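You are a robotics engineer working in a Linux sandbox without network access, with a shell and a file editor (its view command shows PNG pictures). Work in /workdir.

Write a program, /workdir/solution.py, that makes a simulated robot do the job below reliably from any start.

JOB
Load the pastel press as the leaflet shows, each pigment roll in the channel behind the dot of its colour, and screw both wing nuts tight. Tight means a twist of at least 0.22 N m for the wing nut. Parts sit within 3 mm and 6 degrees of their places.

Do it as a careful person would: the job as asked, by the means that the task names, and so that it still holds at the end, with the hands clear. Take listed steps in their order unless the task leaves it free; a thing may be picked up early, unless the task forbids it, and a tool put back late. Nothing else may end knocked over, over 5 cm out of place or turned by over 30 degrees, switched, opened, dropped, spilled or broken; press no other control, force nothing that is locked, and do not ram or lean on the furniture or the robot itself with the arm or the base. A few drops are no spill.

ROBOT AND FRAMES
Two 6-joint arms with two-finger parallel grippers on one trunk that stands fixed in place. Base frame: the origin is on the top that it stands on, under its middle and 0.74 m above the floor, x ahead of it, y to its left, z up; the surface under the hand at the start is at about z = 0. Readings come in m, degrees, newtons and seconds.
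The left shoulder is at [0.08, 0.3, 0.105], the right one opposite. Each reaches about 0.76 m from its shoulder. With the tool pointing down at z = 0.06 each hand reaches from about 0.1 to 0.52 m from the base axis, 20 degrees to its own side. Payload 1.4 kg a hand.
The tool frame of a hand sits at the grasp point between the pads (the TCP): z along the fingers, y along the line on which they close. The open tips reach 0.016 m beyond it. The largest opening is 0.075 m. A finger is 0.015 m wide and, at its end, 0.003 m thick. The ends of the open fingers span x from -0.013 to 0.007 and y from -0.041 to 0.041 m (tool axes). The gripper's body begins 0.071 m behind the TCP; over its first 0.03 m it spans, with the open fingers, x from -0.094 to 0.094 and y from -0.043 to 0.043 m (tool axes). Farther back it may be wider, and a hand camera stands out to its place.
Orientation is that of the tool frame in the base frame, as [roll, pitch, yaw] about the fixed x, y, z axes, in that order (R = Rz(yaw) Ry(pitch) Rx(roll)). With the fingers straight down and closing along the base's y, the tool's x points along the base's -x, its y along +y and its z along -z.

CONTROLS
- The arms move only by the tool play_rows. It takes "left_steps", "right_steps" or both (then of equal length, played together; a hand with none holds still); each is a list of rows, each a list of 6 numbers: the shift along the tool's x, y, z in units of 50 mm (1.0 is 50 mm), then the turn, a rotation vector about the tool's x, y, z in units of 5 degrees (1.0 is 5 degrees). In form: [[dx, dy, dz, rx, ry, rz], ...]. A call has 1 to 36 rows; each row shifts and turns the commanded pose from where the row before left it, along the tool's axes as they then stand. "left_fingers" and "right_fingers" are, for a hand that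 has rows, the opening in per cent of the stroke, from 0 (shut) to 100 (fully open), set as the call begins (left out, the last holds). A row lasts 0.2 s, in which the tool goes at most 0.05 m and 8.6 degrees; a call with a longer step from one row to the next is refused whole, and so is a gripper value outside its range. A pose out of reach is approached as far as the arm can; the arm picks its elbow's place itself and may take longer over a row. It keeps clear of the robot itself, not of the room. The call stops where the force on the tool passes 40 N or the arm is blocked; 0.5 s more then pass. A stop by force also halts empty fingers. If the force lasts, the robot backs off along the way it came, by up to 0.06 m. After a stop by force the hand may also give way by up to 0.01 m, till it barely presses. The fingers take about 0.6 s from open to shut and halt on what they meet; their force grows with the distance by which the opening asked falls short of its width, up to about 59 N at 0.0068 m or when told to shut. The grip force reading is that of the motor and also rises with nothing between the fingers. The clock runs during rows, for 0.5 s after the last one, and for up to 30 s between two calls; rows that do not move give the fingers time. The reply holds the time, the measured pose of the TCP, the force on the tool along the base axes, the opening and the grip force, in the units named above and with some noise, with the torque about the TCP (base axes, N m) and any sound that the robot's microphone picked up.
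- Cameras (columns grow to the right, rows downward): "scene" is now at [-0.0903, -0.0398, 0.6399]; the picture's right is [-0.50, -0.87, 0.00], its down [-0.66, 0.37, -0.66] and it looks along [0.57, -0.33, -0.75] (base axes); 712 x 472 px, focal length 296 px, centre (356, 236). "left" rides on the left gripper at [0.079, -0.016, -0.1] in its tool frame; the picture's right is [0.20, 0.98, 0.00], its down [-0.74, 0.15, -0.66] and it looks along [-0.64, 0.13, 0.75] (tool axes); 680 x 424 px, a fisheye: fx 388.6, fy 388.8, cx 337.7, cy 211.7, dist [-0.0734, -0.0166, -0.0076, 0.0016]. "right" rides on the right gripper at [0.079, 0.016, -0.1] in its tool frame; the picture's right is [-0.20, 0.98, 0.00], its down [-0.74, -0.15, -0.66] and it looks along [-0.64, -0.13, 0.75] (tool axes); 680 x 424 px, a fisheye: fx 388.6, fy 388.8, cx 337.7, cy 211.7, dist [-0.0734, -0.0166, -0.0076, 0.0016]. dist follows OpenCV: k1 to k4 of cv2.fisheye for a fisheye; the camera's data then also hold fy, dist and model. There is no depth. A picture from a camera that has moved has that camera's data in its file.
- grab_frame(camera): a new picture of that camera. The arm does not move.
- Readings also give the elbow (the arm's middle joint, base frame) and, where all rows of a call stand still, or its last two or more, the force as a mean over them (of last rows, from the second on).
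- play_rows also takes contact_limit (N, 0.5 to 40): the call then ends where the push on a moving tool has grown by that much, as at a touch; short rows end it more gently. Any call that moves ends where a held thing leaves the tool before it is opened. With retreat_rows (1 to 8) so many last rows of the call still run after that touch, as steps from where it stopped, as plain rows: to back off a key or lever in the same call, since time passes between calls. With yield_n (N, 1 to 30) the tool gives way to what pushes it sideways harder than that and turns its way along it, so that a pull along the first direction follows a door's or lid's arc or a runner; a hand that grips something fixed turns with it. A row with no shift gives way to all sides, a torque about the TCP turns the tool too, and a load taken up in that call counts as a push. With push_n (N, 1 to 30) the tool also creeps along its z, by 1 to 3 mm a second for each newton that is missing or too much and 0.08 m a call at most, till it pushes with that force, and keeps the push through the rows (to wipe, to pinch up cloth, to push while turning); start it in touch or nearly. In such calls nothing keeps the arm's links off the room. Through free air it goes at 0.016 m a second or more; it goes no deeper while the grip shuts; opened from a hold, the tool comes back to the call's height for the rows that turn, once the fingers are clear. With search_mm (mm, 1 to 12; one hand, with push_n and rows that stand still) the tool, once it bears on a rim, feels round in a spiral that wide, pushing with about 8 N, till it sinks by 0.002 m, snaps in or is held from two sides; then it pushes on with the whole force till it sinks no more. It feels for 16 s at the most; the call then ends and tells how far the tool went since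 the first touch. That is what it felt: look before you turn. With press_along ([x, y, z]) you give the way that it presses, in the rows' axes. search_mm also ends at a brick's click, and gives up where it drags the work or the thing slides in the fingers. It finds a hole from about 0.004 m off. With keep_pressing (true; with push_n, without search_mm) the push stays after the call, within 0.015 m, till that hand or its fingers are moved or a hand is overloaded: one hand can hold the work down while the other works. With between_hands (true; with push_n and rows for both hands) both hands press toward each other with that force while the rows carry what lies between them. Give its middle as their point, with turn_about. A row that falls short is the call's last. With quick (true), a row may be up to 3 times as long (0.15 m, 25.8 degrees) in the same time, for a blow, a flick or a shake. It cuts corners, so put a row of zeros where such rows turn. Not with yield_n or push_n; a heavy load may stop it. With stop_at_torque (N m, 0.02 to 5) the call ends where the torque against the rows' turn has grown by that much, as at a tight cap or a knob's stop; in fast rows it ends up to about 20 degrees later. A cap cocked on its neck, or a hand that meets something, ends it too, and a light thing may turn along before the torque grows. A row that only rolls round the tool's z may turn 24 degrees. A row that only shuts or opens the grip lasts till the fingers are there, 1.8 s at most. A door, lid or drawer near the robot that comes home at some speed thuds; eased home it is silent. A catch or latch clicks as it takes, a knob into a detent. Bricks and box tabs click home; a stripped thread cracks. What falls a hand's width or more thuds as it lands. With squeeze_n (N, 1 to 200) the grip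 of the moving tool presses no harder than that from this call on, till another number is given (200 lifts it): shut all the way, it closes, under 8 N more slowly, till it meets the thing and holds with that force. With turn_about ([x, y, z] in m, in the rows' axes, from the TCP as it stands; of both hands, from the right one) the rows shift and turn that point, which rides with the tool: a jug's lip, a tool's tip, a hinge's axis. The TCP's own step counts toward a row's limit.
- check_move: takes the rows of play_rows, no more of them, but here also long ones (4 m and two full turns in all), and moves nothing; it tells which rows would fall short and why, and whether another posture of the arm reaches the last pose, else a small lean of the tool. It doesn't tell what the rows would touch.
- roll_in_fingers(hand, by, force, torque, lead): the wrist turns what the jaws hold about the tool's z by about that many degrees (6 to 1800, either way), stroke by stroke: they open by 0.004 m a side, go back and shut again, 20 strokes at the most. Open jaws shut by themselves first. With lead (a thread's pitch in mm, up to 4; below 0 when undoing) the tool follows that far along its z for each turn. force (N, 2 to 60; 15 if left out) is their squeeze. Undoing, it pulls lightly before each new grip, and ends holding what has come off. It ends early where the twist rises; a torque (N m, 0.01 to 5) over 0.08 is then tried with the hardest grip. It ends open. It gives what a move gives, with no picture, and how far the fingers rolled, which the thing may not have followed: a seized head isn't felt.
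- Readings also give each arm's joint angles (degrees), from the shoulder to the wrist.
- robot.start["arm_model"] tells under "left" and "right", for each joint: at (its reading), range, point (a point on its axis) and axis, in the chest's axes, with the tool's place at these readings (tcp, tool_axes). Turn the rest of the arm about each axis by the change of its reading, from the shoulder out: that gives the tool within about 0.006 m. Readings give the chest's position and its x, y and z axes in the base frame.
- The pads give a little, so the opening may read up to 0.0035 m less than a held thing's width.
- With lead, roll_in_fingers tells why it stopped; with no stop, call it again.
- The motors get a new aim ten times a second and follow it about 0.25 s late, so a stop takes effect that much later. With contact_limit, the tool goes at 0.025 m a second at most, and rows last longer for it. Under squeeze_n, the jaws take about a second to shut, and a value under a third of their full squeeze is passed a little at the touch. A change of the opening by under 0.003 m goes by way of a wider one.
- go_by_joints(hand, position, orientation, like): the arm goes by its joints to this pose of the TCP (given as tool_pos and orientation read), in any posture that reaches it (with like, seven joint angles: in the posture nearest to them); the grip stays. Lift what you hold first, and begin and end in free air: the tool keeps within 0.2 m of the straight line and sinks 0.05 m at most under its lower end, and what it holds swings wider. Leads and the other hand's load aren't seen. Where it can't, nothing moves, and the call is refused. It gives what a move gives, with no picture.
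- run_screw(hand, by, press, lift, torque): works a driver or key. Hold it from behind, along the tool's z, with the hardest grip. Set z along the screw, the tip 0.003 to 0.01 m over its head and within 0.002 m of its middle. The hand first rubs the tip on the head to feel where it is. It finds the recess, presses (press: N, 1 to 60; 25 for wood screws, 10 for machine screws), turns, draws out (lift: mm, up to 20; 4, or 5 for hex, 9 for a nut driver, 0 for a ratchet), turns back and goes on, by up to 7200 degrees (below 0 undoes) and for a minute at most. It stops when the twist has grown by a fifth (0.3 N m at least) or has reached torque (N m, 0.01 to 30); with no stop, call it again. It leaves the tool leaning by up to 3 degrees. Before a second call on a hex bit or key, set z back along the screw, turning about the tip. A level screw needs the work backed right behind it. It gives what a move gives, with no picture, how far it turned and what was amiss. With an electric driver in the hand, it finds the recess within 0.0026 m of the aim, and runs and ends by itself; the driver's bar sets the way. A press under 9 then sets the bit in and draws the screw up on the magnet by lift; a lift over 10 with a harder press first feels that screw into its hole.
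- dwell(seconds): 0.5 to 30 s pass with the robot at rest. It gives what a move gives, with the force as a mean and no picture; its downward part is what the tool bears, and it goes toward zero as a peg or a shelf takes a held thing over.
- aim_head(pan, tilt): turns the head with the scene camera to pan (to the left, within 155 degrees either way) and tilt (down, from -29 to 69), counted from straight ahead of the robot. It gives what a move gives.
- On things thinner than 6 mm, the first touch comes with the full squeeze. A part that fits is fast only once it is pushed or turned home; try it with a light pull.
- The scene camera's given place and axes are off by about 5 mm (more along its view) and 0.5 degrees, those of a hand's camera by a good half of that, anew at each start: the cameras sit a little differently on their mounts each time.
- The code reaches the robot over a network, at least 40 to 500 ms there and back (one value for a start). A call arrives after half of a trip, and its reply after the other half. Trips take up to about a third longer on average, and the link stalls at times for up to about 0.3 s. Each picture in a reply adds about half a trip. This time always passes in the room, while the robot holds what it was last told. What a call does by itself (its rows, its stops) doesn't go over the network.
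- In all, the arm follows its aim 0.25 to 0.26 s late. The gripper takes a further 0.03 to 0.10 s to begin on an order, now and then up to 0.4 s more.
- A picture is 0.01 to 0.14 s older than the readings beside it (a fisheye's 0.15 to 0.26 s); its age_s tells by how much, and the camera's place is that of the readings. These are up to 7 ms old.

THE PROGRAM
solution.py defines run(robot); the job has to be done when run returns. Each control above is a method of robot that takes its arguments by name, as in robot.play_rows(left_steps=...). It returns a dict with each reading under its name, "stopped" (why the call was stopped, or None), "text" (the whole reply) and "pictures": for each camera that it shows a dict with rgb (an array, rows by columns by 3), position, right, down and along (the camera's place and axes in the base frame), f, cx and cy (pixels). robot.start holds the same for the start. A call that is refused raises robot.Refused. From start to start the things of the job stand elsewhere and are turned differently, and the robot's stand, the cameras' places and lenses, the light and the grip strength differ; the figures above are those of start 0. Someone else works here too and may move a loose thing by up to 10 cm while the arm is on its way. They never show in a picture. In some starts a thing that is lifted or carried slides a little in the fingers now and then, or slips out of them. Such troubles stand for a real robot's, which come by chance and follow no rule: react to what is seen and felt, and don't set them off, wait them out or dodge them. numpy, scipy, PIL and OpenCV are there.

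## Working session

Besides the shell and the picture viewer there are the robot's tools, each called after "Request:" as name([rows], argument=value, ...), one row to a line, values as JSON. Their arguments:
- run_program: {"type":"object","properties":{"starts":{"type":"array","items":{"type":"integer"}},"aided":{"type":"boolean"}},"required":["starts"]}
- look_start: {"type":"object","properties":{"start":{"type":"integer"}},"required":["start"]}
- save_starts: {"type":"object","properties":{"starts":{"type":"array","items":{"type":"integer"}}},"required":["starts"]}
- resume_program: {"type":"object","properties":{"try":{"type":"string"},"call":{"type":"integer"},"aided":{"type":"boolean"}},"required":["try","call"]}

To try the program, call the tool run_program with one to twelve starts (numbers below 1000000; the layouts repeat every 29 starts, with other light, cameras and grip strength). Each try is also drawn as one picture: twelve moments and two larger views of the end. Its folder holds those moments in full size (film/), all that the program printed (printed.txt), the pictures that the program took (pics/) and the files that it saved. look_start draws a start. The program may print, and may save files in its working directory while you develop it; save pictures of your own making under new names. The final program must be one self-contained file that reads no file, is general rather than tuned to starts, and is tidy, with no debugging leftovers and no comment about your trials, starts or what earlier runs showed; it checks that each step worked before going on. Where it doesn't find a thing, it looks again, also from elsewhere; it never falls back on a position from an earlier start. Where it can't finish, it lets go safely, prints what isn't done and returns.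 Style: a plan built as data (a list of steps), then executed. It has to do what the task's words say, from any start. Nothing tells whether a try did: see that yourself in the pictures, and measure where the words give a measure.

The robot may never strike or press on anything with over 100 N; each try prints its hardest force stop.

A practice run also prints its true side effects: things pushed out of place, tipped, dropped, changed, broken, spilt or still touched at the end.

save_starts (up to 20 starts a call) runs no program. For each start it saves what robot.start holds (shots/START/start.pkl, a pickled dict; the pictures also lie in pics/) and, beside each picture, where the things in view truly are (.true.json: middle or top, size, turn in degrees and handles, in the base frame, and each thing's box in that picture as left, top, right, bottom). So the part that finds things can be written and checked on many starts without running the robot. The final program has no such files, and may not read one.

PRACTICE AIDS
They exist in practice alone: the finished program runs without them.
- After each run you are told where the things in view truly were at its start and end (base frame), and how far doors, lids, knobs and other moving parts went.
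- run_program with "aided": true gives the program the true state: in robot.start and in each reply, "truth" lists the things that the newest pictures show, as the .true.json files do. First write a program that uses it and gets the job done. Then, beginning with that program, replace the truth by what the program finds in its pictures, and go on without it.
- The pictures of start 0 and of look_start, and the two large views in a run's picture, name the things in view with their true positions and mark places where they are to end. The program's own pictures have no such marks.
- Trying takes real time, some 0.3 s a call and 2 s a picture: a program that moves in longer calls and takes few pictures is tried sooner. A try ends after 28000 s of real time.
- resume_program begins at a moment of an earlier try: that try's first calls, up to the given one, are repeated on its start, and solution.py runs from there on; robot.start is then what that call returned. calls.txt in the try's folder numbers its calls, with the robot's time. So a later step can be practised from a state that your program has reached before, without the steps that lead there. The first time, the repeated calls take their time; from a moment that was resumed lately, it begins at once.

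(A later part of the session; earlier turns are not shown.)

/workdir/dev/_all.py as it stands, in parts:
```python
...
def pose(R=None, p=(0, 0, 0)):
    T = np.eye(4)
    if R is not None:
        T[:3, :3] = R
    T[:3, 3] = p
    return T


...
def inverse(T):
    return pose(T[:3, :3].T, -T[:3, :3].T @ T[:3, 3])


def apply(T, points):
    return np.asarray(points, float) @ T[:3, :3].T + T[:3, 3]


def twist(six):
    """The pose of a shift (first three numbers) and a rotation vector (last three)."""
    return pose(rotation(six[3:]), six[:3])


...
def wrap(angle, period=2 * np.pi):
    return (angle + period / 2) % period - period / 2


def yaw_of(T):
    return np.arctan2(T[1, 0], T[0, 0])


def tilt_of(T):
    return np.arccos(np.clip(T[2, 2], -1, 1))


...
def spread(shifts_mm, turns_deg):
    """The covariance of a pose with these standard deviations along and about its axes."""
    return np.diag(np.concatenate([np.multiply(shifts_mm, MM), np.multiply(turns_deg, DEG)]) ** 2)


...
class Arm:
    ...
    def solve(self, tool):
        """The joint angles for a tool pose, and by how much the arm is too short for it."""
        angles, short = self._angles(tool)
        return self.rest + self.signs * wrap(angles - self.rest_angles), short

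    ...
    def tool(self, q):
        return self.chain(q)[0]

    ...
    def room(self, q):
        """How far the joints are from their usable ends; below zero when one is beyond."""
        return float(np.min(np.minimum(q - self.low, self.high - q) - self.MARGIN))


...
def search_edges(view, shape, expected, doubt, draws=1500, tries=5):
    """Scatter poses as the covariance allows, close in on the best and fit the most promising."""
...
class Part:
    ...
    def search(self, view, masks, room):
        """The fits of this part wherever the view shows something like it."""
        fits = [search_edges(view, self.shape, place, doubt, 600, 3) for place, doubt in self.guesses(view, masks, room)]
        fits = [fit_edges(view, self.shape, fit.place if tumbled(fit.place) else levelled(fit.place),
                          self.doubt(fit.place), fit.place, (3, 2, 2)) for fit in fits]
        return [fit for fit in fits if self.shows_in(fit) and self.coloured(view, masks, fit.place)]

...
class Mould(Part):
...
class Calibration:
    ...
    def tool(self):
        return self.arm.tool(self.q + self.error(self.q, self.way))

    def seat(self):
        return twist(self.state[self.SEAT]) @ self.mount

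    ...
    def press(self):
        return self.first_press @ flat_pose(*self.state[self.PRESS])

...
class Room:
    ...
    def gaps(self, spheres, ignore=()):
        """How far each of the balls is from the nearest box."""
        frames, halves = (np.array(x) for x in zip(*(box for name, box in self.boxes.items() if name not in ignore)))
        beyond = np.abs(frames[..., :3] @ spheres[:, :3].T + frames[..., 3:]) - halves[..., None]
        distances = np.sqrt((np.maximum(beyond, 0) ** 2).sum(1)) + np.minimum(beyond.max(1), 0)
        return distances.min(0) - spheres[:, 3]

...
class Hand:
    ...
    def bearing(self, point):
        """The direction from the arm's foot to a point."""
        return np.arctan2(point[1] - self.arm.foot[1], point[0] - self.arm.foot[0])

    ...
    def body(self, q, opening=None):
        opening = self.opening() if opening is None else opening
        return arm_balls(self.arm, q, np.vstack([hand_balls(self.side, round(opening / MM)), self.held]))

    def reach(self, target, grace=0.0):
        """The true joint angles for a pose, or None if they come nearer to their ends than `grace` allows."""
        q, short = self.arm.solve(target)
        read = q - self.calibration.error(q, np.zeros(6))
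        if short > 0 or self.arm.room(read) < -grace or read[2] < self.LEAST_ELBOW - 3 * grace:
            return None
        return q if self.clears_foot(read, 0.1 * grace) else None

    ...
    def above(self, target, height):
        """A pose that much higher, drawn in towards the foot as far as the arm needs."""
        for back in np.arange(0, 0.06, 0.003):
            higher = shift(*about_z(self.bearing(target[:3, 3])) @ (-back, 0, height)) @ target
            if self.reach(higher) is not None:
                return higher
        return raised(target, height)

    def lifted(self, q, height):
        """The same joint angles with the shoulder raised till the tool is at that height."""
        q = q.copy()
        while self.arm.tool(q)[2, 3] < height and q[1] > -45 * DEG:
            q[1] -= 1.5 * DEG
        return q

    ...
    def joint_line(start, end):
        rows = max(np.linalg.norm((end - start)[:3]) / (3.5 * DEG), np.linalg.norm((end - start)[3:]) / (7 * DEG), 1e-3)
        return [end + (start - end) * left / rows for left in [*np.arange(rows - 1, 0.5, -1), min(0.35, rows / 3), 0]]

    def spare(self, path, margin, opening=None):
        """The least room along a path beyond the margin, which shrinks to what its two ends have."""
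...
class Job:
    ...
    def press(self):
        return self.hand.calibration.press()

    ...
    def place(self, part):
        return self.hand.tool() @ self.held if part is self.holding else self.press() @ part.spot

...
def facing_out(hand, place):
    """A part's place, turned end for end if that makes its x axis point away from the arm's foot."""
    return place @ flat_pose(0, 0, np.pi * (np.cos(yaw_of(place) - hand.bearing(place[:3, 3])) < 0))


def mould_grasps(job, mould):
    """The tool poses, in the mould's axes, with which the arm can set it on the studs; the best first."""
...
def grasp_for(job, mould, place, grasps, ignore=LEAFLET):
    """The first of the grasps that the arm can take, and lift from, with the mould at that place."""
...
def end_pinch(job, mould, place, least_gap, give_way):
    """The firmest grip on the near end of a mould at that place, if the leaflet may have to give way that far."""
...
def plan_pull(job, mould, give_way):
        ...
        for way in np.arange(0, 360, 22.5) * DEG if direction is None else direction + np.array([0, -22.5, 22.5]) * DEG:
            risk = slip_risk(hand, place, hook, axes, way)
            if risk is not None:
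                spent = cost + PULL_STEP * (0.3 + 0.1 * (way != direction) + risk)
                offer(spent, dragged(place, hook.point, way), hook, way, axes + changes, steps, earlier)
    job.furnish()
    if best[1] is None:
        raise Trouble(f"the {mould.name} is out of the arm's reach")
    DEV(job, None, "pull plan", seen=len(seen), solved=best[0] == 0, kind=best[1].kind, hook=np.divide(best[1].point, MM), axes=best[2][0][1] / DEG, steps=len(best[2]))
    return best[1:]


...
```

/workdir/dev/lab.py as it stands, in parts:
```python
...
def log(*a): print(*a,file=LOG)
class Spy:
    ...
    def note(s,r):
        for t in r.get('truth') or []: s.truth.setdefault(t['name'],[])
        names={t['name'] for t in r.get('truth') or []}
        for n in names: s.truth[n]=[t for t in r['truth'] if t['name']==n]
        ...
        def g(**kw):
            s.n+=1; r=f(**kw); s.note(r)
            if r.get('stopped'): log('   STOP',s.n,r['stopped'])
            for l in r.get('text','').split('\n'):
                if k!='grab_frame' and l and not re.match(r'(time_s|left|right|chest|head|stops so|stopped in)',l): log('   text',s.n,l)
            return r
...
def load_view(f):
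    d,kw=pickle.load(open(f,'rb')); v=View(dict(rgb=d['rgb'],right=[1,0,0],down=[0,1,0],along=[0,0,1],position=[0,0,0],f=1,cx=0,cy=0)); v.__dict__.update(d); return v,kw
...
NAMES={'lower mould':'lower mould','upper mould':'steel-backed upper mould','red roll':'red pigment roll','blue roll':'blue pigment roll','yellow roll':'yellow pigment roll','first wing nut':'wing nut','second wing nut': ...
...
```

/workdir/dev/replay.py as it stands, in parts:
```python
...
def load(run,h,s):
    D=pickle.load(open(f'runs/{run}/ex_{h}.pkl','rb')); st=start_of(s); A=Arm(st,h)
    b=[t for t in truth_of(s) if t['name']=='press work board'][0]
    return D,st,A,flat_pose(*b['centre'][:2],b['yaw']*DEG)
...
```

```bash
cd /workdir; cat > dev/a.py <<'E'
from lab import *
dv.DEV=lambda *a,**k:None
job=pickle.load(open('/workdir/ck/247_s10.pkl','rb'))[2][0]; hand=job.hand; m=job.upper
v,kw=load_view('/workdir/runs/046_start247/views/0224.pkl')
job.note(m,facing_out(hand,job.press()@inverse(kw['press'])@kw['items'][0])); P=job.place(m); print(P[:3,3],yaw_of(P)/DEG,tilt_of(P)/DEG,hand.bearing(P[:3,3])/DEG)
G=mould_grasps(job,m); print('grasp',grasp_for(job,m,P,G))
p=end_pinch(job,m,P,.002,.025); T=P@p
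NL=[x for x in job.room.boxes if x not in LEAFLET]
for h in (0,.02,.04):
    A=hand.above(T,h); q=hand.reach(A); B=hand.body(q,OPEN); g=job.room.gaps(B,NL); print(h,(q/DEG).round(0),'leaflet gap',g.min()/MM,g.argmin(),(g[:18]/MM).round(0))
Ts=v.pose@inverse(hand.calibration.seat()); qs=hand.arm.solve(Ts)[0]; print('start',(qs/DEG).round(0),job.room.gaps(hand.body(qs,OPEN),NL).min()/MM)
goal=hand.reach(hand.above(T,.04)); level=max(hand.arm.tool(q)[2,3] for q in (qs,goal))
for height in (0,*(level+l for l in (0,.025,.05,.09,.14,.2))):
    c=[qs,hand.lifted(qs,height),hand.lifted(goal,height),goal]; path=[qs]+[q for a,b in zip(c,c[1:]) if np.any(a!=b) for q in hand.joint_line(a,b)]
    gs=np.array([job.room.gaps(hand.body(q,OPEN)) for q in path]); print(round(height,3),round(hand.spare(path,.015,OPEN)/MM),(gs.min(1)/MM).round(0),gs.argmin(1))
E
cd dev; python a.py
```

```text
[ 0.59 -0.62  0.01] 10.852608307584672 6.563723107052901 -31.13832883312859
grasp None
0 [-43.  59.  46.  49.  53. -43.] leaflet gap -10.195306701874031 1 [ 16. -10.  -7.   2.  11.  20.  28.  14.  43.  59.  50.  41.  32.  23.  14.  10.   9.  30.]
0.02 [-43.  59.  40.  53.  53. -43.] leaflet gap -10.36294016618789 1 [ 16. -10.  -7.   2.  10.  19.  28.  14.  43.  59.  52.  45.  38.  30.  23.  19.  17.  34.]
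0.04 [-43.  59.  36.  58.  53. -43.] leaflet gap -10.236876892873129 1 [ 16. -10.  -7.   2.  11.  19.  28.  14.  44.  60.  54.  49.  44.  38.  33.  29.  23.  37.]
start [-27.  13.  99.  28.  92.   3.] 17.970884169348672
0 -31 [ 18.  18.  18.  18.  17.  16.  14.  13.  11.  10.   9.   7.   6.   4.   3.   1.  -7. -15. -16.  -9. -10. -11. -10. -10.] [ 0  0  0  0  1  1  1  1  1  1  1  1  1  1  1  1 28 28 28 25 24 23  1  1]
0.113 -34 [ 18.  18.  18.  18.  17.  16.  15.  13.  12.  11.   9.   8.   7.   5.   4.   2.   1.  -4. -12. -19. -13. -11.  -8.  -9. -10. -10.] [ 0  0  0  0  1  1  1  1  1  1  1  1  1  1  1  1  1 28 28 28 28 25 25  1  1  1]
0.138 -32 [ 18.  18.  18.  18.  18.  18.  17.  17.  17.  15.  14.  13.  11.  10.   8.   7.   6.   4.   3.   1.  -1.  -9. -17. -15. -11.  -8.  -8. -10. -10.] [ 0  0  0  0  0  0  0  0  1  1  1  1  1  1  1  1  1  1  1  1 28 28 28 28 28 28  1  1  1]
0.163 -35 [ 18.  18.  18.  18.  18.  18.  18.  17.  17.  17.  17.  16.  14.  13.  12.  10.   9.   7.   6.   4.   3.   1.  -0.  -6. -13. -18. -20. -10.  -8. -10. -10.] [ 0  0  0  0  0  0  0  0  0  0  1  1  1  1  1  1  1  1  1  1  1  1  1 28 28 28 28 25  1  1  1]
0.203 -32 [ 18.  18.  18.  18.  18.  18.  18.  18.  18.  17.  17.  17.  17.  17.  17.  16.  15.  13.  12.  10.   9.   7.   6.   4.   3.   1.  -0.  -2.  -3. -17. -10. -10. -10. -10.] [ 0  0  0  0  0  0  0  0  0  0  0  0  0  0  0  1  1  1  1  1  1  1  1  1  1  1  1  1 28 28 28 24  1  1]
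0.253 -35 [ 18.  18.  18.  18.  18.  18.  18.  18.  18.  18.  18.  17.  17.  17.  17.  17.  17.  17.  17.  17.  15.  14.  12.  11.   9.   8.   6.   5.   3.   2.   1.  -1.  -7. -20. -10.  -8. -10. -10.] [ 0  0  0  0  0  0  0  0  0  0  0  0  0  0  0  0  0  0  0  1  1  1  1  1  1  1  1  1  1  1  1  1 28 28 25  1  1  1]
0.313 -31 [ 18.  18.  18.  18.  18.  18.  18.  18.  18.  18.  18.  18.  18.  17.  17.  17.  17.  17.  17.  17.  17.  17.  17.  17.  16.  15.  14.  12.  11.   9.   8.   6.   6.   5.   3.   1.  -1. -11. -16.
  -8.  -9. -10. -10.] [ 0  0  0  0  0  0  0  0  0  0  0  0  0  0  0  0  0  0  0  0  0  0  0  0  0  1  1  1  1  1  1  1  1  1  1  1  1 28 28 25  1  1  1]
```

```bash
cd /workdir; cat > dev/a.py <<'E'
from lab import *
dv.DEV=lambda *a,**k:None
import collections
res=collections.defaultdict(list)
for d in sorted(glob.glob('/workdir/runs/046_start*'))+sorted(glob.glob('/workdir/runs/035_start*')):
    L=open(d+'/log.txt').read().split('\n'); pend=False
    for l in L:
        if re.match(r'\d+ (pulled|hooked)',l): pend=True
        m=re.match(r'(\d+) track (\w+ mould) share ([\d.]+) n \d+ by=\[(.*?)\] true=\[(.*?)\]',l)
        if m and pend:
            pend=False; v,kw=load_view(f'{d}/views/{int(m[1]):04d}.pkl')
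            part=Job(None).lower if m[2][0]=='l' else Job(None).upper
            if not kw['tag'].startswith('track'): 
                continue
            by=np.array(m[4].split(),float); F=kw['items'][0]; E=F@inverse(twist(np.r_[by[:3]*MM,by[3:]*DEG])); c=apply(F,part.middle)+np.array(m[5].split(),float)*MM
            out=f'{d[-12:]} {m[1]} {m[2][0]} moved {(np.linalg.norm(apply(E,part.middle)-c)/MM):.0f}'
            for name,D,n,t in (('a',Mould.LYING,600,3),('b',spread([20,14,4],[3,2.5,12]),4000,6),('c',spread([25,18,3],[2,2.5,14]),9000,8)):
                t0=time.time(); f=search_edges(v,part.shape,E,D,n,t); e=np.linalg.norm(apply(f.place,part.middle)-c)/MM; out+=f' | {f.share:.2f} {e:4.0f}'; res[name].append((e,time.time()-t0))
            print(out) if max(res[k][-1][0] for k in res)>6 else None
for k in res: r=np.array(res[k]); print(k,len(r),(r[:,0]>6).sum(),r[:,1].mean())
E
cd dev; python a.py
```

```text
046_start241 161 u moved 21 | 0.76    8 | 0.76    8 | 0.76    8
046_start243 187 u moved 23 | 0.74   12 | 0.75   14 | 0.74   12
046_start243 204 u moved 12 | 0.69   11 | 0.74   13 | 0.81    1
046_start243 236 u moved 39 | 0.77    4 | 0.72   19 | 0.77    1
046_start243 258 u moved 38 | 0.50   31 | 0.82    0 | 0.83    1
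046_start243 276 u moved 37 | 0.72   14 | 0.82    2 | 0.80    2
046_start243 292 u moved 39 | 0.58   18 | 0.82    1 | 0.80    0
046_start243 315 u moved 38 | 0.47   30 | 0.77   15 | 0.75   14
046_start243 337 u moved 11 | 0.86    1 | 0.76   12 | 0.88    1
046_start243 353 u moved 10 | 0.76   11 | 0.79   11 | 0.76   11
046_start243 369 u moved 18 | 0.73   11 | 0.75   11 | 0.73   10
046_start243 385 u moved 12 | 0.74   10 | 0.76   10 | 0.75   10
046_start243 403 u moved 11 | 0.75    6 | 0.76    9 | 0.74    8
046_start245 206 u moved 3 | 0.71   11 | 0.75    1 | 0.74    1
046_start247 71 l moved 19 | 0.26   15 | 0.84    5 | 0.84    5
046_start256 214 u moved 35 | 0.60    7 | 0.81    1 | 0.80    2
035_start203 52 l moved 5 | 0.39   10 | 0.62   11 | 0.61   10
035_start212 201 u moved 17 | 0.72   10 | 0.76    4 | 0.76    4
035_start212 219 u moved 6 | 0.67    9 | 0.72   12 | 0.78    1
035_start212 255 u moved 18 | 0.71   23 | 0.76    0 | 0.72    8
035_start212 272 u moved 29 | 0.67    6 | 0.71    7 | 0.76    1
035_start212 340 u moved 38 | 0.61   20 | 0.84    1 | 0.85    1
035_start212 356 u moved 29 | 0.55   18 | 0.85    1 | 0.85    1
035_start212 374 u moved 34 | 0.59   18 | 0.84    1 | 0.85    1
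035_start212 392 u moved 33 | 0.55   25 | 0.83    1 | 0.84    1
035_start212 409 u moved 34 | 0.62   13 | 0.84    1 | 0.85    1
035_start214 155 u moved 11 | 0.70   11 | 0.73   12 | 0.72   12
035_start214 173 u moved 24 | 0.67    1 | 0.71   11 | 0.71   11
035_start214 191 u moved 21 | 0.68    2 | 0.70   11 | 0.67   10
035_start227 224 u moved 21 | 0.63   18 | 0.78    2 | 0.79    2
035_start227 241 u moved 12 | 0.58    6 | 0.70    3 | 0.61   11
035_start227 259 u moved 22 | 0.52   27 | 0.70    2 | 0.69    2
035_start227 296 u moved 14 | 0.52   13 | 0.73    2 | 0.74    2
035_start227 314 u moved 14 | 0.47   15 | 0.78    1 | 0.79    1
a 69 28 0.19237626808277075
b 69 16 0.323914406956106
c 69 13 0.6584798667741858
```

```bash
cd /workdir; cat > dev/pullstat.py <<'E'
from lab import *
for d in sorted(sum((glob.glob(f'/workdir/runs/{g}') for g in sys.argv[1].split(',')),[])):
    L=open(d+'/log.txt').read().split('\n'); plan=None; hook=None
    def tr(n,name):
        v,kw=load_view(f'{d}/views/{n:04d}.pkl'); t=kw['truth'][NAMES[name]][0]; return np.r_[np.array(t['centre'][:2])/MM,t['yaw']],kw
    for l in L:
        if 'pull plan' in l: plan=l
        m=re.match(r'(\d+) track (\w+ mould)',l)
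        if m and hook is None: name=m[2]; last=int(m[1])
        if m and hook is not None:
            try: a,_=tr(last,name); b,_=tr(int(m[1]),name)
            except Exception as e: hook=None; continue
            P=load_view(f'{d}/views/{hook:04d}.pkl')[1]['items'][0]; k=re.search(r'kind=(\w+) hook=(\[.*?\]) axes=(\[.*?\]) steps=(\d+)',plan)
            pl=''
            if pulled:
                Q=load_view(f'{d}/views/{pulled[0]:04d}.pkl')[1]['items'][0]; pl=f'plan {((Q-P)[:2,3]/MM).round(0)} {wrap(yaw_of(Q)-yaw_of(P))/DEG:4.0f} miss {pulled[1]}'
            print(d[-3:],hook,name[0],k[1][:4],k[2].replace('.',''),k[3].replace('.',''),k[4],'at',a.round(0),'real',(b-a)[:2].round(0),f'{wrap(b[2]-a[2],360):4.0f}',pl); hook=None; last=int(m[1])
        if re.match(r'\d+ hooked',l): hook=int(l.split()[0]); pulled=None
        if re.match(r'\d+ pulled',l): pulled=(int(l.split()[0]),np.array(re.search(r'miss=\[(.*?)\]',l)[1].split()[:3],float).round(0))
E
cd dev; python pullstat.py '046_*' | sed 's/  */ /g; s/\.\]/]/g; s/\. / /g'
```

```text
237 60 l hole [-68 0 18] [ 0 50 0] 4 at [ 771 -375 -57] real [-26 10] 13 plan [-18 9] 13 miss [10 0 6]
238 46 l chan [-34 -18 18] [ 0 55 0] 7 at [ 767 -455 -83] real [-45 4] 24 plan [-46 4] 25 miss [4 0 6]
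241 137 u wall [-60 29 20] [ 0 50 -65] 7 at [752 20 149] real [-2 -3] 3 plan [ 0 -28] 27 miss [ -2 6 -10]
241 156 u wall [-20 29 20] [ 0 55 -80] 5 at [750 17 152] real [ -5 -13] 9 plan [-10 -31] 14 miss [ -9 -16 -7]
241 174 u hole [-68 0 20] [ 15 50 -20] 8 at [745 4 161] real [-4 -7] 8 plan [-14 -16] 21 miss [ -5 -17 4]
243 166 u hole [-68 0 20] [ 15 55 -65] 7 at [797 84 -55] real [-29 -58] 7 plan [-34 18] 18 miss [23 2 20]
243 182 u wall [-20 -29 20] [ 0 60 -50] 4 at [768 26 -48] real [5 3] -1 plan [28 9] -4 miss [ -5 -2 -11]
243 199 u wall [-20 -29 20] [ 0 60 -50] 4 at [773 29 -49] real [12 7] -7 plan [23 16] -11 miss [ 5 11 3]
243 215 u wall [-60 -29 20] [ 0 50 -65] 3 at [785 36 -56] real [8 3] -7 plan [13 -2] -9 miss [1 4 3]
243 231 u hole [-68 0 20] [-15 60 65] 12 at [793 39 -63] real [-5 9] 2 plan [-24 43] 1 miss [ 7 -39 19]
243 253 u hole [-68 0 20] [ 0 60 50] 10 at [788 48 -61] real [-6 9] 1 plan [-26 42] 1 miss [ 14 -28 21]
243 271 u hole [-68 0 20] [ 0 60 50] 10 at [782 57 -60] real [-6 9] 2 plan [-26 41] 3 miss [ 14 -22 20]
243 287 u hole [-68 0 20] [-15 55 35] 8 at [776 66 -58] real [-5 9] 2 plan [-26 42] -0 miss [ 9 -36 20]
243 310 u hole [-68 0 20] [ 0 55 20] 7 at [771 75 -56] real [-7 9] 3 plan [-29 40] 0 miss [ 9 -4 20]
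243 332 u wall [ 20 -29 20] [ 15 60 -50] 3 at [764 84 -53] real [5 2] 4 plan [14 10] 8 miss [ 5 12 8]
243 348 u wall [ 20 -29 20] [ 15 60 -65] 3 at [769 86 -49] real [5 4] 3 plan [12 11] 7 miss [ -3 -1 -10]
243 364 u wall [ 20 -29 20] [ 15 65 -50] 3 at [774 90 -46] real [1 1] 1 plan [ 9 18] 4 miss [ -2 -4 -11]
243 380 u wall [ 20 -29 20] [ 15 65 -50] 3 at [775 91 -45] real [5 5] 4 plan [ 6 17] 2 miss [ 3 11 3]
243 398 u hole [-68 0 20] [-15 55 0] 4 at [780 96 -41] real [-13 7] 6 plan [-23 13] 8 miss [-0 -3 -0]
245 151 u wall [-83 0 20] [ 15 60 -50] 7 at [ 734 -618 52] real [5 8] -1 plan [33 47] -9 miss [ -5 -5 -10]
245 168 u wall [60 29 20] [ 15 55 -80] 3 at [ 739 -610 51] real [ 8 -6] -9 plan [ 8 -3] -11 miss [-0 -2 8]
245 186 u hole [-68 0 20] [ 15 60 -65] 8 at [ 747 -616 42] real [-20 8] -21 
245 202 u hole [-68 0 20] [ 0 55 0] 4 at [ 727 -608 21] real [-13 5] -12 
247 66 l chan [-34 -18 18] [ 15 55 -65] 8 at [ 761 -409 74] real [-30 -6] -17 plan [-46 2] -37 miss [ 7 -6 6]
247 84 l hole [-68 0 18] [ 0 45 -35] 5 at [ 731 -415 57] real [-20 7] -17 plan [-16 3] -21 miss [ 3 -6 5]
247 208 u hole [-68 0 20] [ 0 40 0] 4 at [ 610 -610 -132] real [-12 -14] -37 plan [-10 6] -16 miss [17 -4 11]
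248 66 l chan [34 18 18] [ 15 65 -65] 13 at [ 803 146 -108] real [-73 31] 34 plan [-65 31] 37 miss [8 4 4]
248 84 l hole [-68 0 18] [ 0 45 -20] 4 at [730 177 -74] real [-12 10] 18 plan [-14 7] 15 miss [3 0 4]
248 246 u hole [-68 0 20] [-15 45 0] 4 at [682 32 -82] real [-11 3] 12 plan [-12 5] 16 miss [1 1 4]
251 153 u hole [-68 0 20] [ 0 50 0] 4 at [698 -31 13] real [-14 5] -9 
256 143 u wall [20 29 20] [ 15 60 -50] 7 at [754 48 11] real [ 0 -35] -21 plan [ -7 -53] -15 miss [ -7 -16 -2]
256 157 u wall [-20 29 20] [ 0 55 -80] 5 at [754 13 -10] real [ 3 -21] 4 plan [ 6 -36] 10 miss [-10 -14 -4]
256 174 u wall [-20 29 20] [ 15 60 -50] 3 at [757 -8 -6] real [ 0 -5] 3 plan [ -4 -14] 9 miss [ -5 -12 1]
256 191 u wall [-20 29 20] [ 15 60 -50] 3 at [757 -13 -3] real [-1 -5] 3 plan [ 0 -13] 8 miss [ -4 -11 4]
256 209 u hole [-68 0 20] [ 15 55 -35] 6 at [756 -18 0] real [-12 2] -3 plan [-48 3] -4 miss [12 3 19]
257 156 u hole [-68 0 20] [ 0 55 -20] 6 at [708 8 35] real [-19 12] -20 
```

```bash
cd /workdir; wc -l src/*.py; cat src/50_hand.py
```

```text
   141 src/00_head.py
    87 src/10_arm.py
   280 src/20_view.py
   134 src/30_shapes.py
   106 src/35_scene.py
   180 src/37_parts.py
    91 src/40_calibration.py
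    63 src/45_room.py
   257 src/50_hand.py
   264 src/60_job.py
   135 src/65_parts.py
   332 src/70_moulds.py
    93 src/75_rolls.py
   219 src/80_nuts.py
    76 src/90_plan.py
  2458 total
# ---------------------------------------------------------------------------------------- hand

def read_tool(reply, side):
    roll, pitch, yaw = np.array(reply[side + "_orientation"]) * DEG
    return pose(about_z(yaw) @ about_y(pitch) @ about_x(roll), reply[side + "_tool_pos"])


class Hand:
    """One arm with its gripper and camera, moved to true poses despite friction and misreadings."""

    FRICTION = np.array([0.27, 0.2, 0.55, 0.55, 0.5, 0.38]) * DEG    # a moving joint trails by this,
    LOAD_FRICTION = np.array([0, 0.085, 0, 0, 0, 0]) * DEG           # by this more for each N m it bears,
    SCATTER = np.array([0.07, 0.09, 0.13, 0.11, 0.11, 0.11]) * DEG   # and stops this far off
    STIFFNESS = np.array([80.0, 80, 80, 10, 10, 10])                 # N m a radian
    LEAST_ELBOW, STRAIGHTEST = 34 * DEG, 29 * DEG                    # planned, and ever asked for
    FOOT_ROOM = 82 * MM                                              # nearer to its foot, the robot turns a hand away

    def __init__(self, robot, side, room, press):
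        self.robot, self.side, self.room, self.reply = robot, side, room, robot.start
        self.arm = Arm(robot.start, side)
        self.aim = read_tool(robot.start, side)
        mount = inverse(self.aim) @ View(robot.start["pictures"][side]).read_pose
        self.calibration = Calibration(self.arm, mount, press, self.arm.solve(self.aim)[0])
        self.held = np.zeros((0, 4))
        self.doubt = np.zeros((7, 7))
        self.bear(np.zeros(3))
        self.doubt[:6, :6] = spread([2] * 3, [0.4] * 3)

    def tool(self):
        return self.calibration.tool()

    def joints(self):
        return self.calibration.q + self.calibration.error(self.calibration.q, self.calibration.way)

    def opening(self):
        return self.reply[self.side + "_opening"]

    def force(self):
        return np.array(self.reply[self.side + "_force"])

    def torque(self):
        return np.array(self.reply[self.side + "_ft_torque"])

    def bearing(self, point):
        """The direction from the arm's foot to a point."""
        return np.arctan2(point[1] - self.arm.foot[1], point[0] - self.arm.foot[0])

    def look(self):
        view = View(self.robot.grab_frame(camera=self.side)["pictures"][self.side])
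        view.pose = self.calibration.camera()
        view.hidden = fingers_mask(view, self.tool(), self.opening())
        return view

    # What the arm can reach, and by which way.

    def body(self, q, opening=None):
        opening = self.opening() if opening is None else opening
        return arm_balls(self.arm, q, np.vstack([hand_balls(self.side, round(opening / MM)), self.held]))

    def reach(self, target, grace=0.0):
        """The true joint angles for a pose, or None if they come nearer to their ends than `grace` allows."""
        q, short = self.arm.solve(target)
        read = q - self.calibration.error(q, np.zeros(6))
        if short > 0 or self.arm.room(read) < -grace or read[2] < self.LEAST_ELBOW - 3 * grace:
            return None
        return q if self.clears_foot(read, 0.1 * grace) else None

    def clears_foot(self, q, grace):
        if q[2] < 90 * DEG:
            return True
        hand = moved_balls(self.arm.tool(q), hand_balls(self.side, 60))
        out, up = np.linalg.norm(hand[:, :2] - self.arm.foot, axis=1), np.maximum(hand[:, 2] - self.arm.shoulder[1], 0)
        return (np.hypot(out, up) - hand[:, 3]).min() > self.FOOT_ROOM - grace

    def gap(self, target, opening=None, ignore=()):
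        """The room round the arm at a pose; far below zero if it is out of reach."""
        q = self.reach(target)
        return -1.0 if q is None else self.room.gap(self.body(q, opening), ignore)

    def grasp_gap(self, target, opening, ignore=()):
        """The same, but the fingertips, which have to come close to things, need a quarter of the room."""
        q = self.reach(target)
        if q is None:
            return -1.0
        body = self.body(q, opening)
        tips = np.linalg.norm(body[:, :3] - target[:3, 3], axis=1) < opening / 2 + 15 * MM
        return float((self.room.gaps(body, ignore) * (1 + 3 * tips)).min())

    def above(self, target, height):
        """A pose that much higher, drawn in towards the foot as far as the arm needs."""
        for back in np.arange(0, 0.06, 0.003):
            higher = shift(*about_z(self.bearing(target[:3, 3])) @ (-back, 0, height)) @ target
            if self.reach(higher) is not None:
                return higher
        return raised(target, height)

    def lifted(self, q, height):
        """The same joint angles with the shoulder raised till the tool is at that height."""
        q = q.copy()
        while self.arm.tool(q)[2, 3] < height and q[1] > -45 * DEG:
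            q[1] -= 1.5 * DEG
        return q

    @staticmethod
    def joint_line(start, end):
        rows = max(np.linalg.norm((end - start)[:3]) / (3.5 * DEG), np.linalg.norm((end - start)[3:]) / (7 * DEG), 1e-3)
        return [end + (start - end) * left / rows for left in [*np.arange(rows - 1, 0.5, -1), min(0.35, rows / 3), 0]]

    def spare(self, path, margin, opening=None):
        """The least room along a path beyond the margin, which shrinks to what its two ends have."""
        bodies = [self.body(q, opening) for q in path]
        gaps = np.array([self.room.gaps(body) for body in bodies])
        needed = np.full(gaps.shape, margin)
        for end in (0, -1):
            away = np.linalg.norm((bodies - bodies[end])[..., :3], axis=2)
            needed = np.minimum(needed, gaps[end] + 0.15 * away - 1.5 * MM)
        return (gaps - needed).min()

    def route(self, goal, margin, opening=None):
        start = self.joints()
        level, options = max(self.arm.tool(q)[2, 3] for q in (start, goal)), []
        for height in (0, *(level + lift for lift in (0, 0.025, 0.05, 0.09, 0.14, 0.2))):
            corners = [start, self.lifted(start, height), self.lifted(goal, height), goal]
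            path = [start] + [q for a, b in zip(corners, corners[1:]) if np.any(a != b) for q in self.joint_line(a, b)]
            options.append((self.spare(path, margin, opening), path))
            if options[-1][0] >= 0:
                break
        spare, path = max(options, key=lambda option: option[0])
        if spare < -0.6 * margin:
            raise Trouble("there is no clear way for the arm")
        return path

    # Moving.

    def _take(self, reply):
        self.reply = reply
        self.calibration.follow(self.arm.solve(read_tool(reply, self.side))[0])
        if reply["stopped"]:
            self.aim = read_tool(reply, self.side)
            self.doubt[:6, :6] += spread([8] * 3, [1.5] * 3)
            raise Stop(reply["stopped"].split(";")[0])

    def _play(self, commands, opening=None, **options):
        """Send commanded joint angles, one set a row."""
        if opening is not None:
            options[self.side + "_fingers"] = float(np.clip(100 * opening / OPEN, 0, 100))
        rows = []
        for q in commands:
            bend = max(0, self.STRAIGHTEST - q[2]) * np.array([0, -0.49, 1, -0.51, 0, 0])
            start, end = self.aim, self.arm.tool(q + bend)
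            way = untwist(inverse(start) @ end)
            parts = int(max(np.linalg.norm(way[:3]) / (45 * MM), np.linalg.norm(way[3:]) / (8 * DEG))) + 1
            for part in range(1, parts + 1):
                aim = between(start, end, part / parts)
                step, self.aim = untwist(inverse(self.aim) @ aim), aim
                rows.append([float(x) for x in np.concatenate([step[:3] / (50 * MM), step[3:] / (5 * DEG)])])
        for first in range(0, len(rows), 36):
            self._take(self.robot.play_rows(**{self.side + "_steps": rows[first:first + 36]}, **options))

    def _command(self, q, way):
        """The joint readings that go with true angles, and the command that bears the load there."""
        goal = q - self.calibration.error(q - self.calibration.error(q, way), way)
        return goal, goal - self.load * self.sag(goal)

    def run(self, path, free=True, **options):
        """Go through true joint angles, leading each joint by its friction, then ease off."""
        before = self.calibration.q
        last, way, push, commands = self.joints(), self.calibration.way, np.zeros(6), []
        for q in path:
            way = np.clip(way + (q - last) / (0.15 * DEG), -1, 1)
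            push = np.clip(push + (q - last) / (0.03 * DEG), -1, 1)
            goal, rest = self._command(q, way)
            lead = push * self.friction(goal)
            commands.append(rest + lead)
            last = q
        self._play(commands + [commands[-1]] * 2 + [rest + 0.2 * lead], **options)
        if free:
            self._learn(goal, np.abs(push) > 0.9, np.linalg.norm(self.calibration.q - before))

    def give(self, q, force, point):
        """How far the joints give under a force on a point in the tool's axes."""
        tool, places, axes = self.arm.chain(q)
        return (np.cross(apply(tool, point) - places, force) * axes).sum(1) / self.STIFFNESS

    def sag(self, q):
        return self.give(q, self.load_force, self.load_point)

    def friction(self, q):
        borne = self.arm.weight_torques(q) + self.load * self.sag(q) * self.STIFFNESS
        return self.FRICTION + self.LOAD_FRICTION * np.abs(borne)

    def _learn(self, goal, moved, distance):
        """Correct the tracked command and the load by where the joints that moved came to rest."""
        tool, places, axes = self.arm.chain(goal)
        self.doubt[:6, :6] += spread([0.05 + 0.5 * distance] * 3, [0.01 + 0.05 * distance] * 3)
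        slopes = np.vstack([np.cross(axes, tool[:3, 3] - places).T, axes.T])
        slopes = np.column_stack([np.linalg.inv(slopes), self.sag(goal)])[moved]
        noise = np.diag((1.3 * self.SCATTER[moved]) ** 2)
        gain = self.doubt @ slopes.T @ np.linalg.inv(slopes @ self.doubt @ slopes.T + noise)
        change = gain @ (self.calibration.q - goal)[moved]
        self.doubt -= gain @ slopes @ self.doubt
        self.aim = pose(rotation(change[3:6]) @ self.aim[:3, :3], self.aim[:3, 3] + change[:3])
        self.load += change[6]

    def go(self, target, opening=None, margin=20 * MM):
        """Travel to a pose through free air."""
        goal = self.reach(target, 2.8 * DEG)
        if goal is None:
            raise Trouble("a pose is out of reach")
        self.run(self.route(goal, margin, opening), opening=opening)

    def straight(self, start, target, step, turn=5 * DEG):
        """True joint angles along a straight line of the tool, slowing towards its end."""
        way = untwist(inverse(start) @ target)
        rows = max(np.linalg.norm(way[:3]) / step, np.linalg.norm(way[3:]) / turn, 1e-3)
        left = [*np.arange(rows - 1, 0.5, -1), min(0.35, rows / 3), 0]
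        return [self.arm.solve(between(start, target, 1 - x / rows))[0] for x in left]

    def move(self, target, step=12 * MM, turn=5 * DEG, **options):
        self.run(self.straight(self.tool(), target, step, turn), **options)

    def miss(self, target, point=(0, 0, 0), weights=1.0):
        """How far a point in the tool's axes is from where it belongs, and how far the tool is turned."""
        tool = self.tool()
        return weights * np.concatenate([apply(target, point) - apply(tool, point),
                                         rotation_vector(target[:3, :3] @ tool[:3, :3].T)])

    def arrive(self, target, tolerance=0.6 * MM, point=(0, 0, 0)):
        """Shiver the joints out of their friction, then nudge as few of them as will do."""
        goal, rest = self._command(self.arm.solve(target)[0], np.zeros(6))
        swings = [(-1) ** k * (self.friction(goal) + 0.4 * DEG * (1 - k / 5)) * (1, 1, -1, 1, 1, 1) for k in range(10)]
        self._play([rest + swing for swing in swings for _ in range(2)] + [rest])
        self._learn(goal, np.ones(6, bool), 0.0)
        weights = np.array([1, 1, 0.5, 0.03, 0.03, 0.03])
        for _ in range(3):
            miss = self.miss(target, point, weights)
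            if np.linalg.norm(miss) < tolerance:
                return
            tool, places, axes = self.arm.chain(self.joints())
            slopes = weights[:, None] * np.vstack([np.cross(axes, apply(tool, point) - places).T, axes.T])
            options = []
            for subset in range(1, 64):
                chosen = slopes * [subset >> j & 1 for j in range(6)]
                nudge = np.linalg.lstsq(chosen, miss, rcond=None)[0]
                options.append((np.sum((chosen @ nudge - miss) ** 2) + np.sum((chosen * self.SCATTER) ** 2), subset, nudge))
            self.run([self.joints() + min(options)[2]])

    def grip(self, opening, rows=1, squeeze=200):
        self._play([self.arm.solve(self.aim)[0]] * rows, opening, squeeze_n=squeeze)

    def bear(self, force, point=(0, 0, 0)):
        """Lead the arm against a force that acts on a point in the tool's axes; its size is then learnt."""
        self.load, self.load_force, self.load_point = 1.0, force, point
        self.doubt[6], self.doubt[:, 6] = 0, 0
        self.doubt[6, 6] = 0.3 ** 2
```

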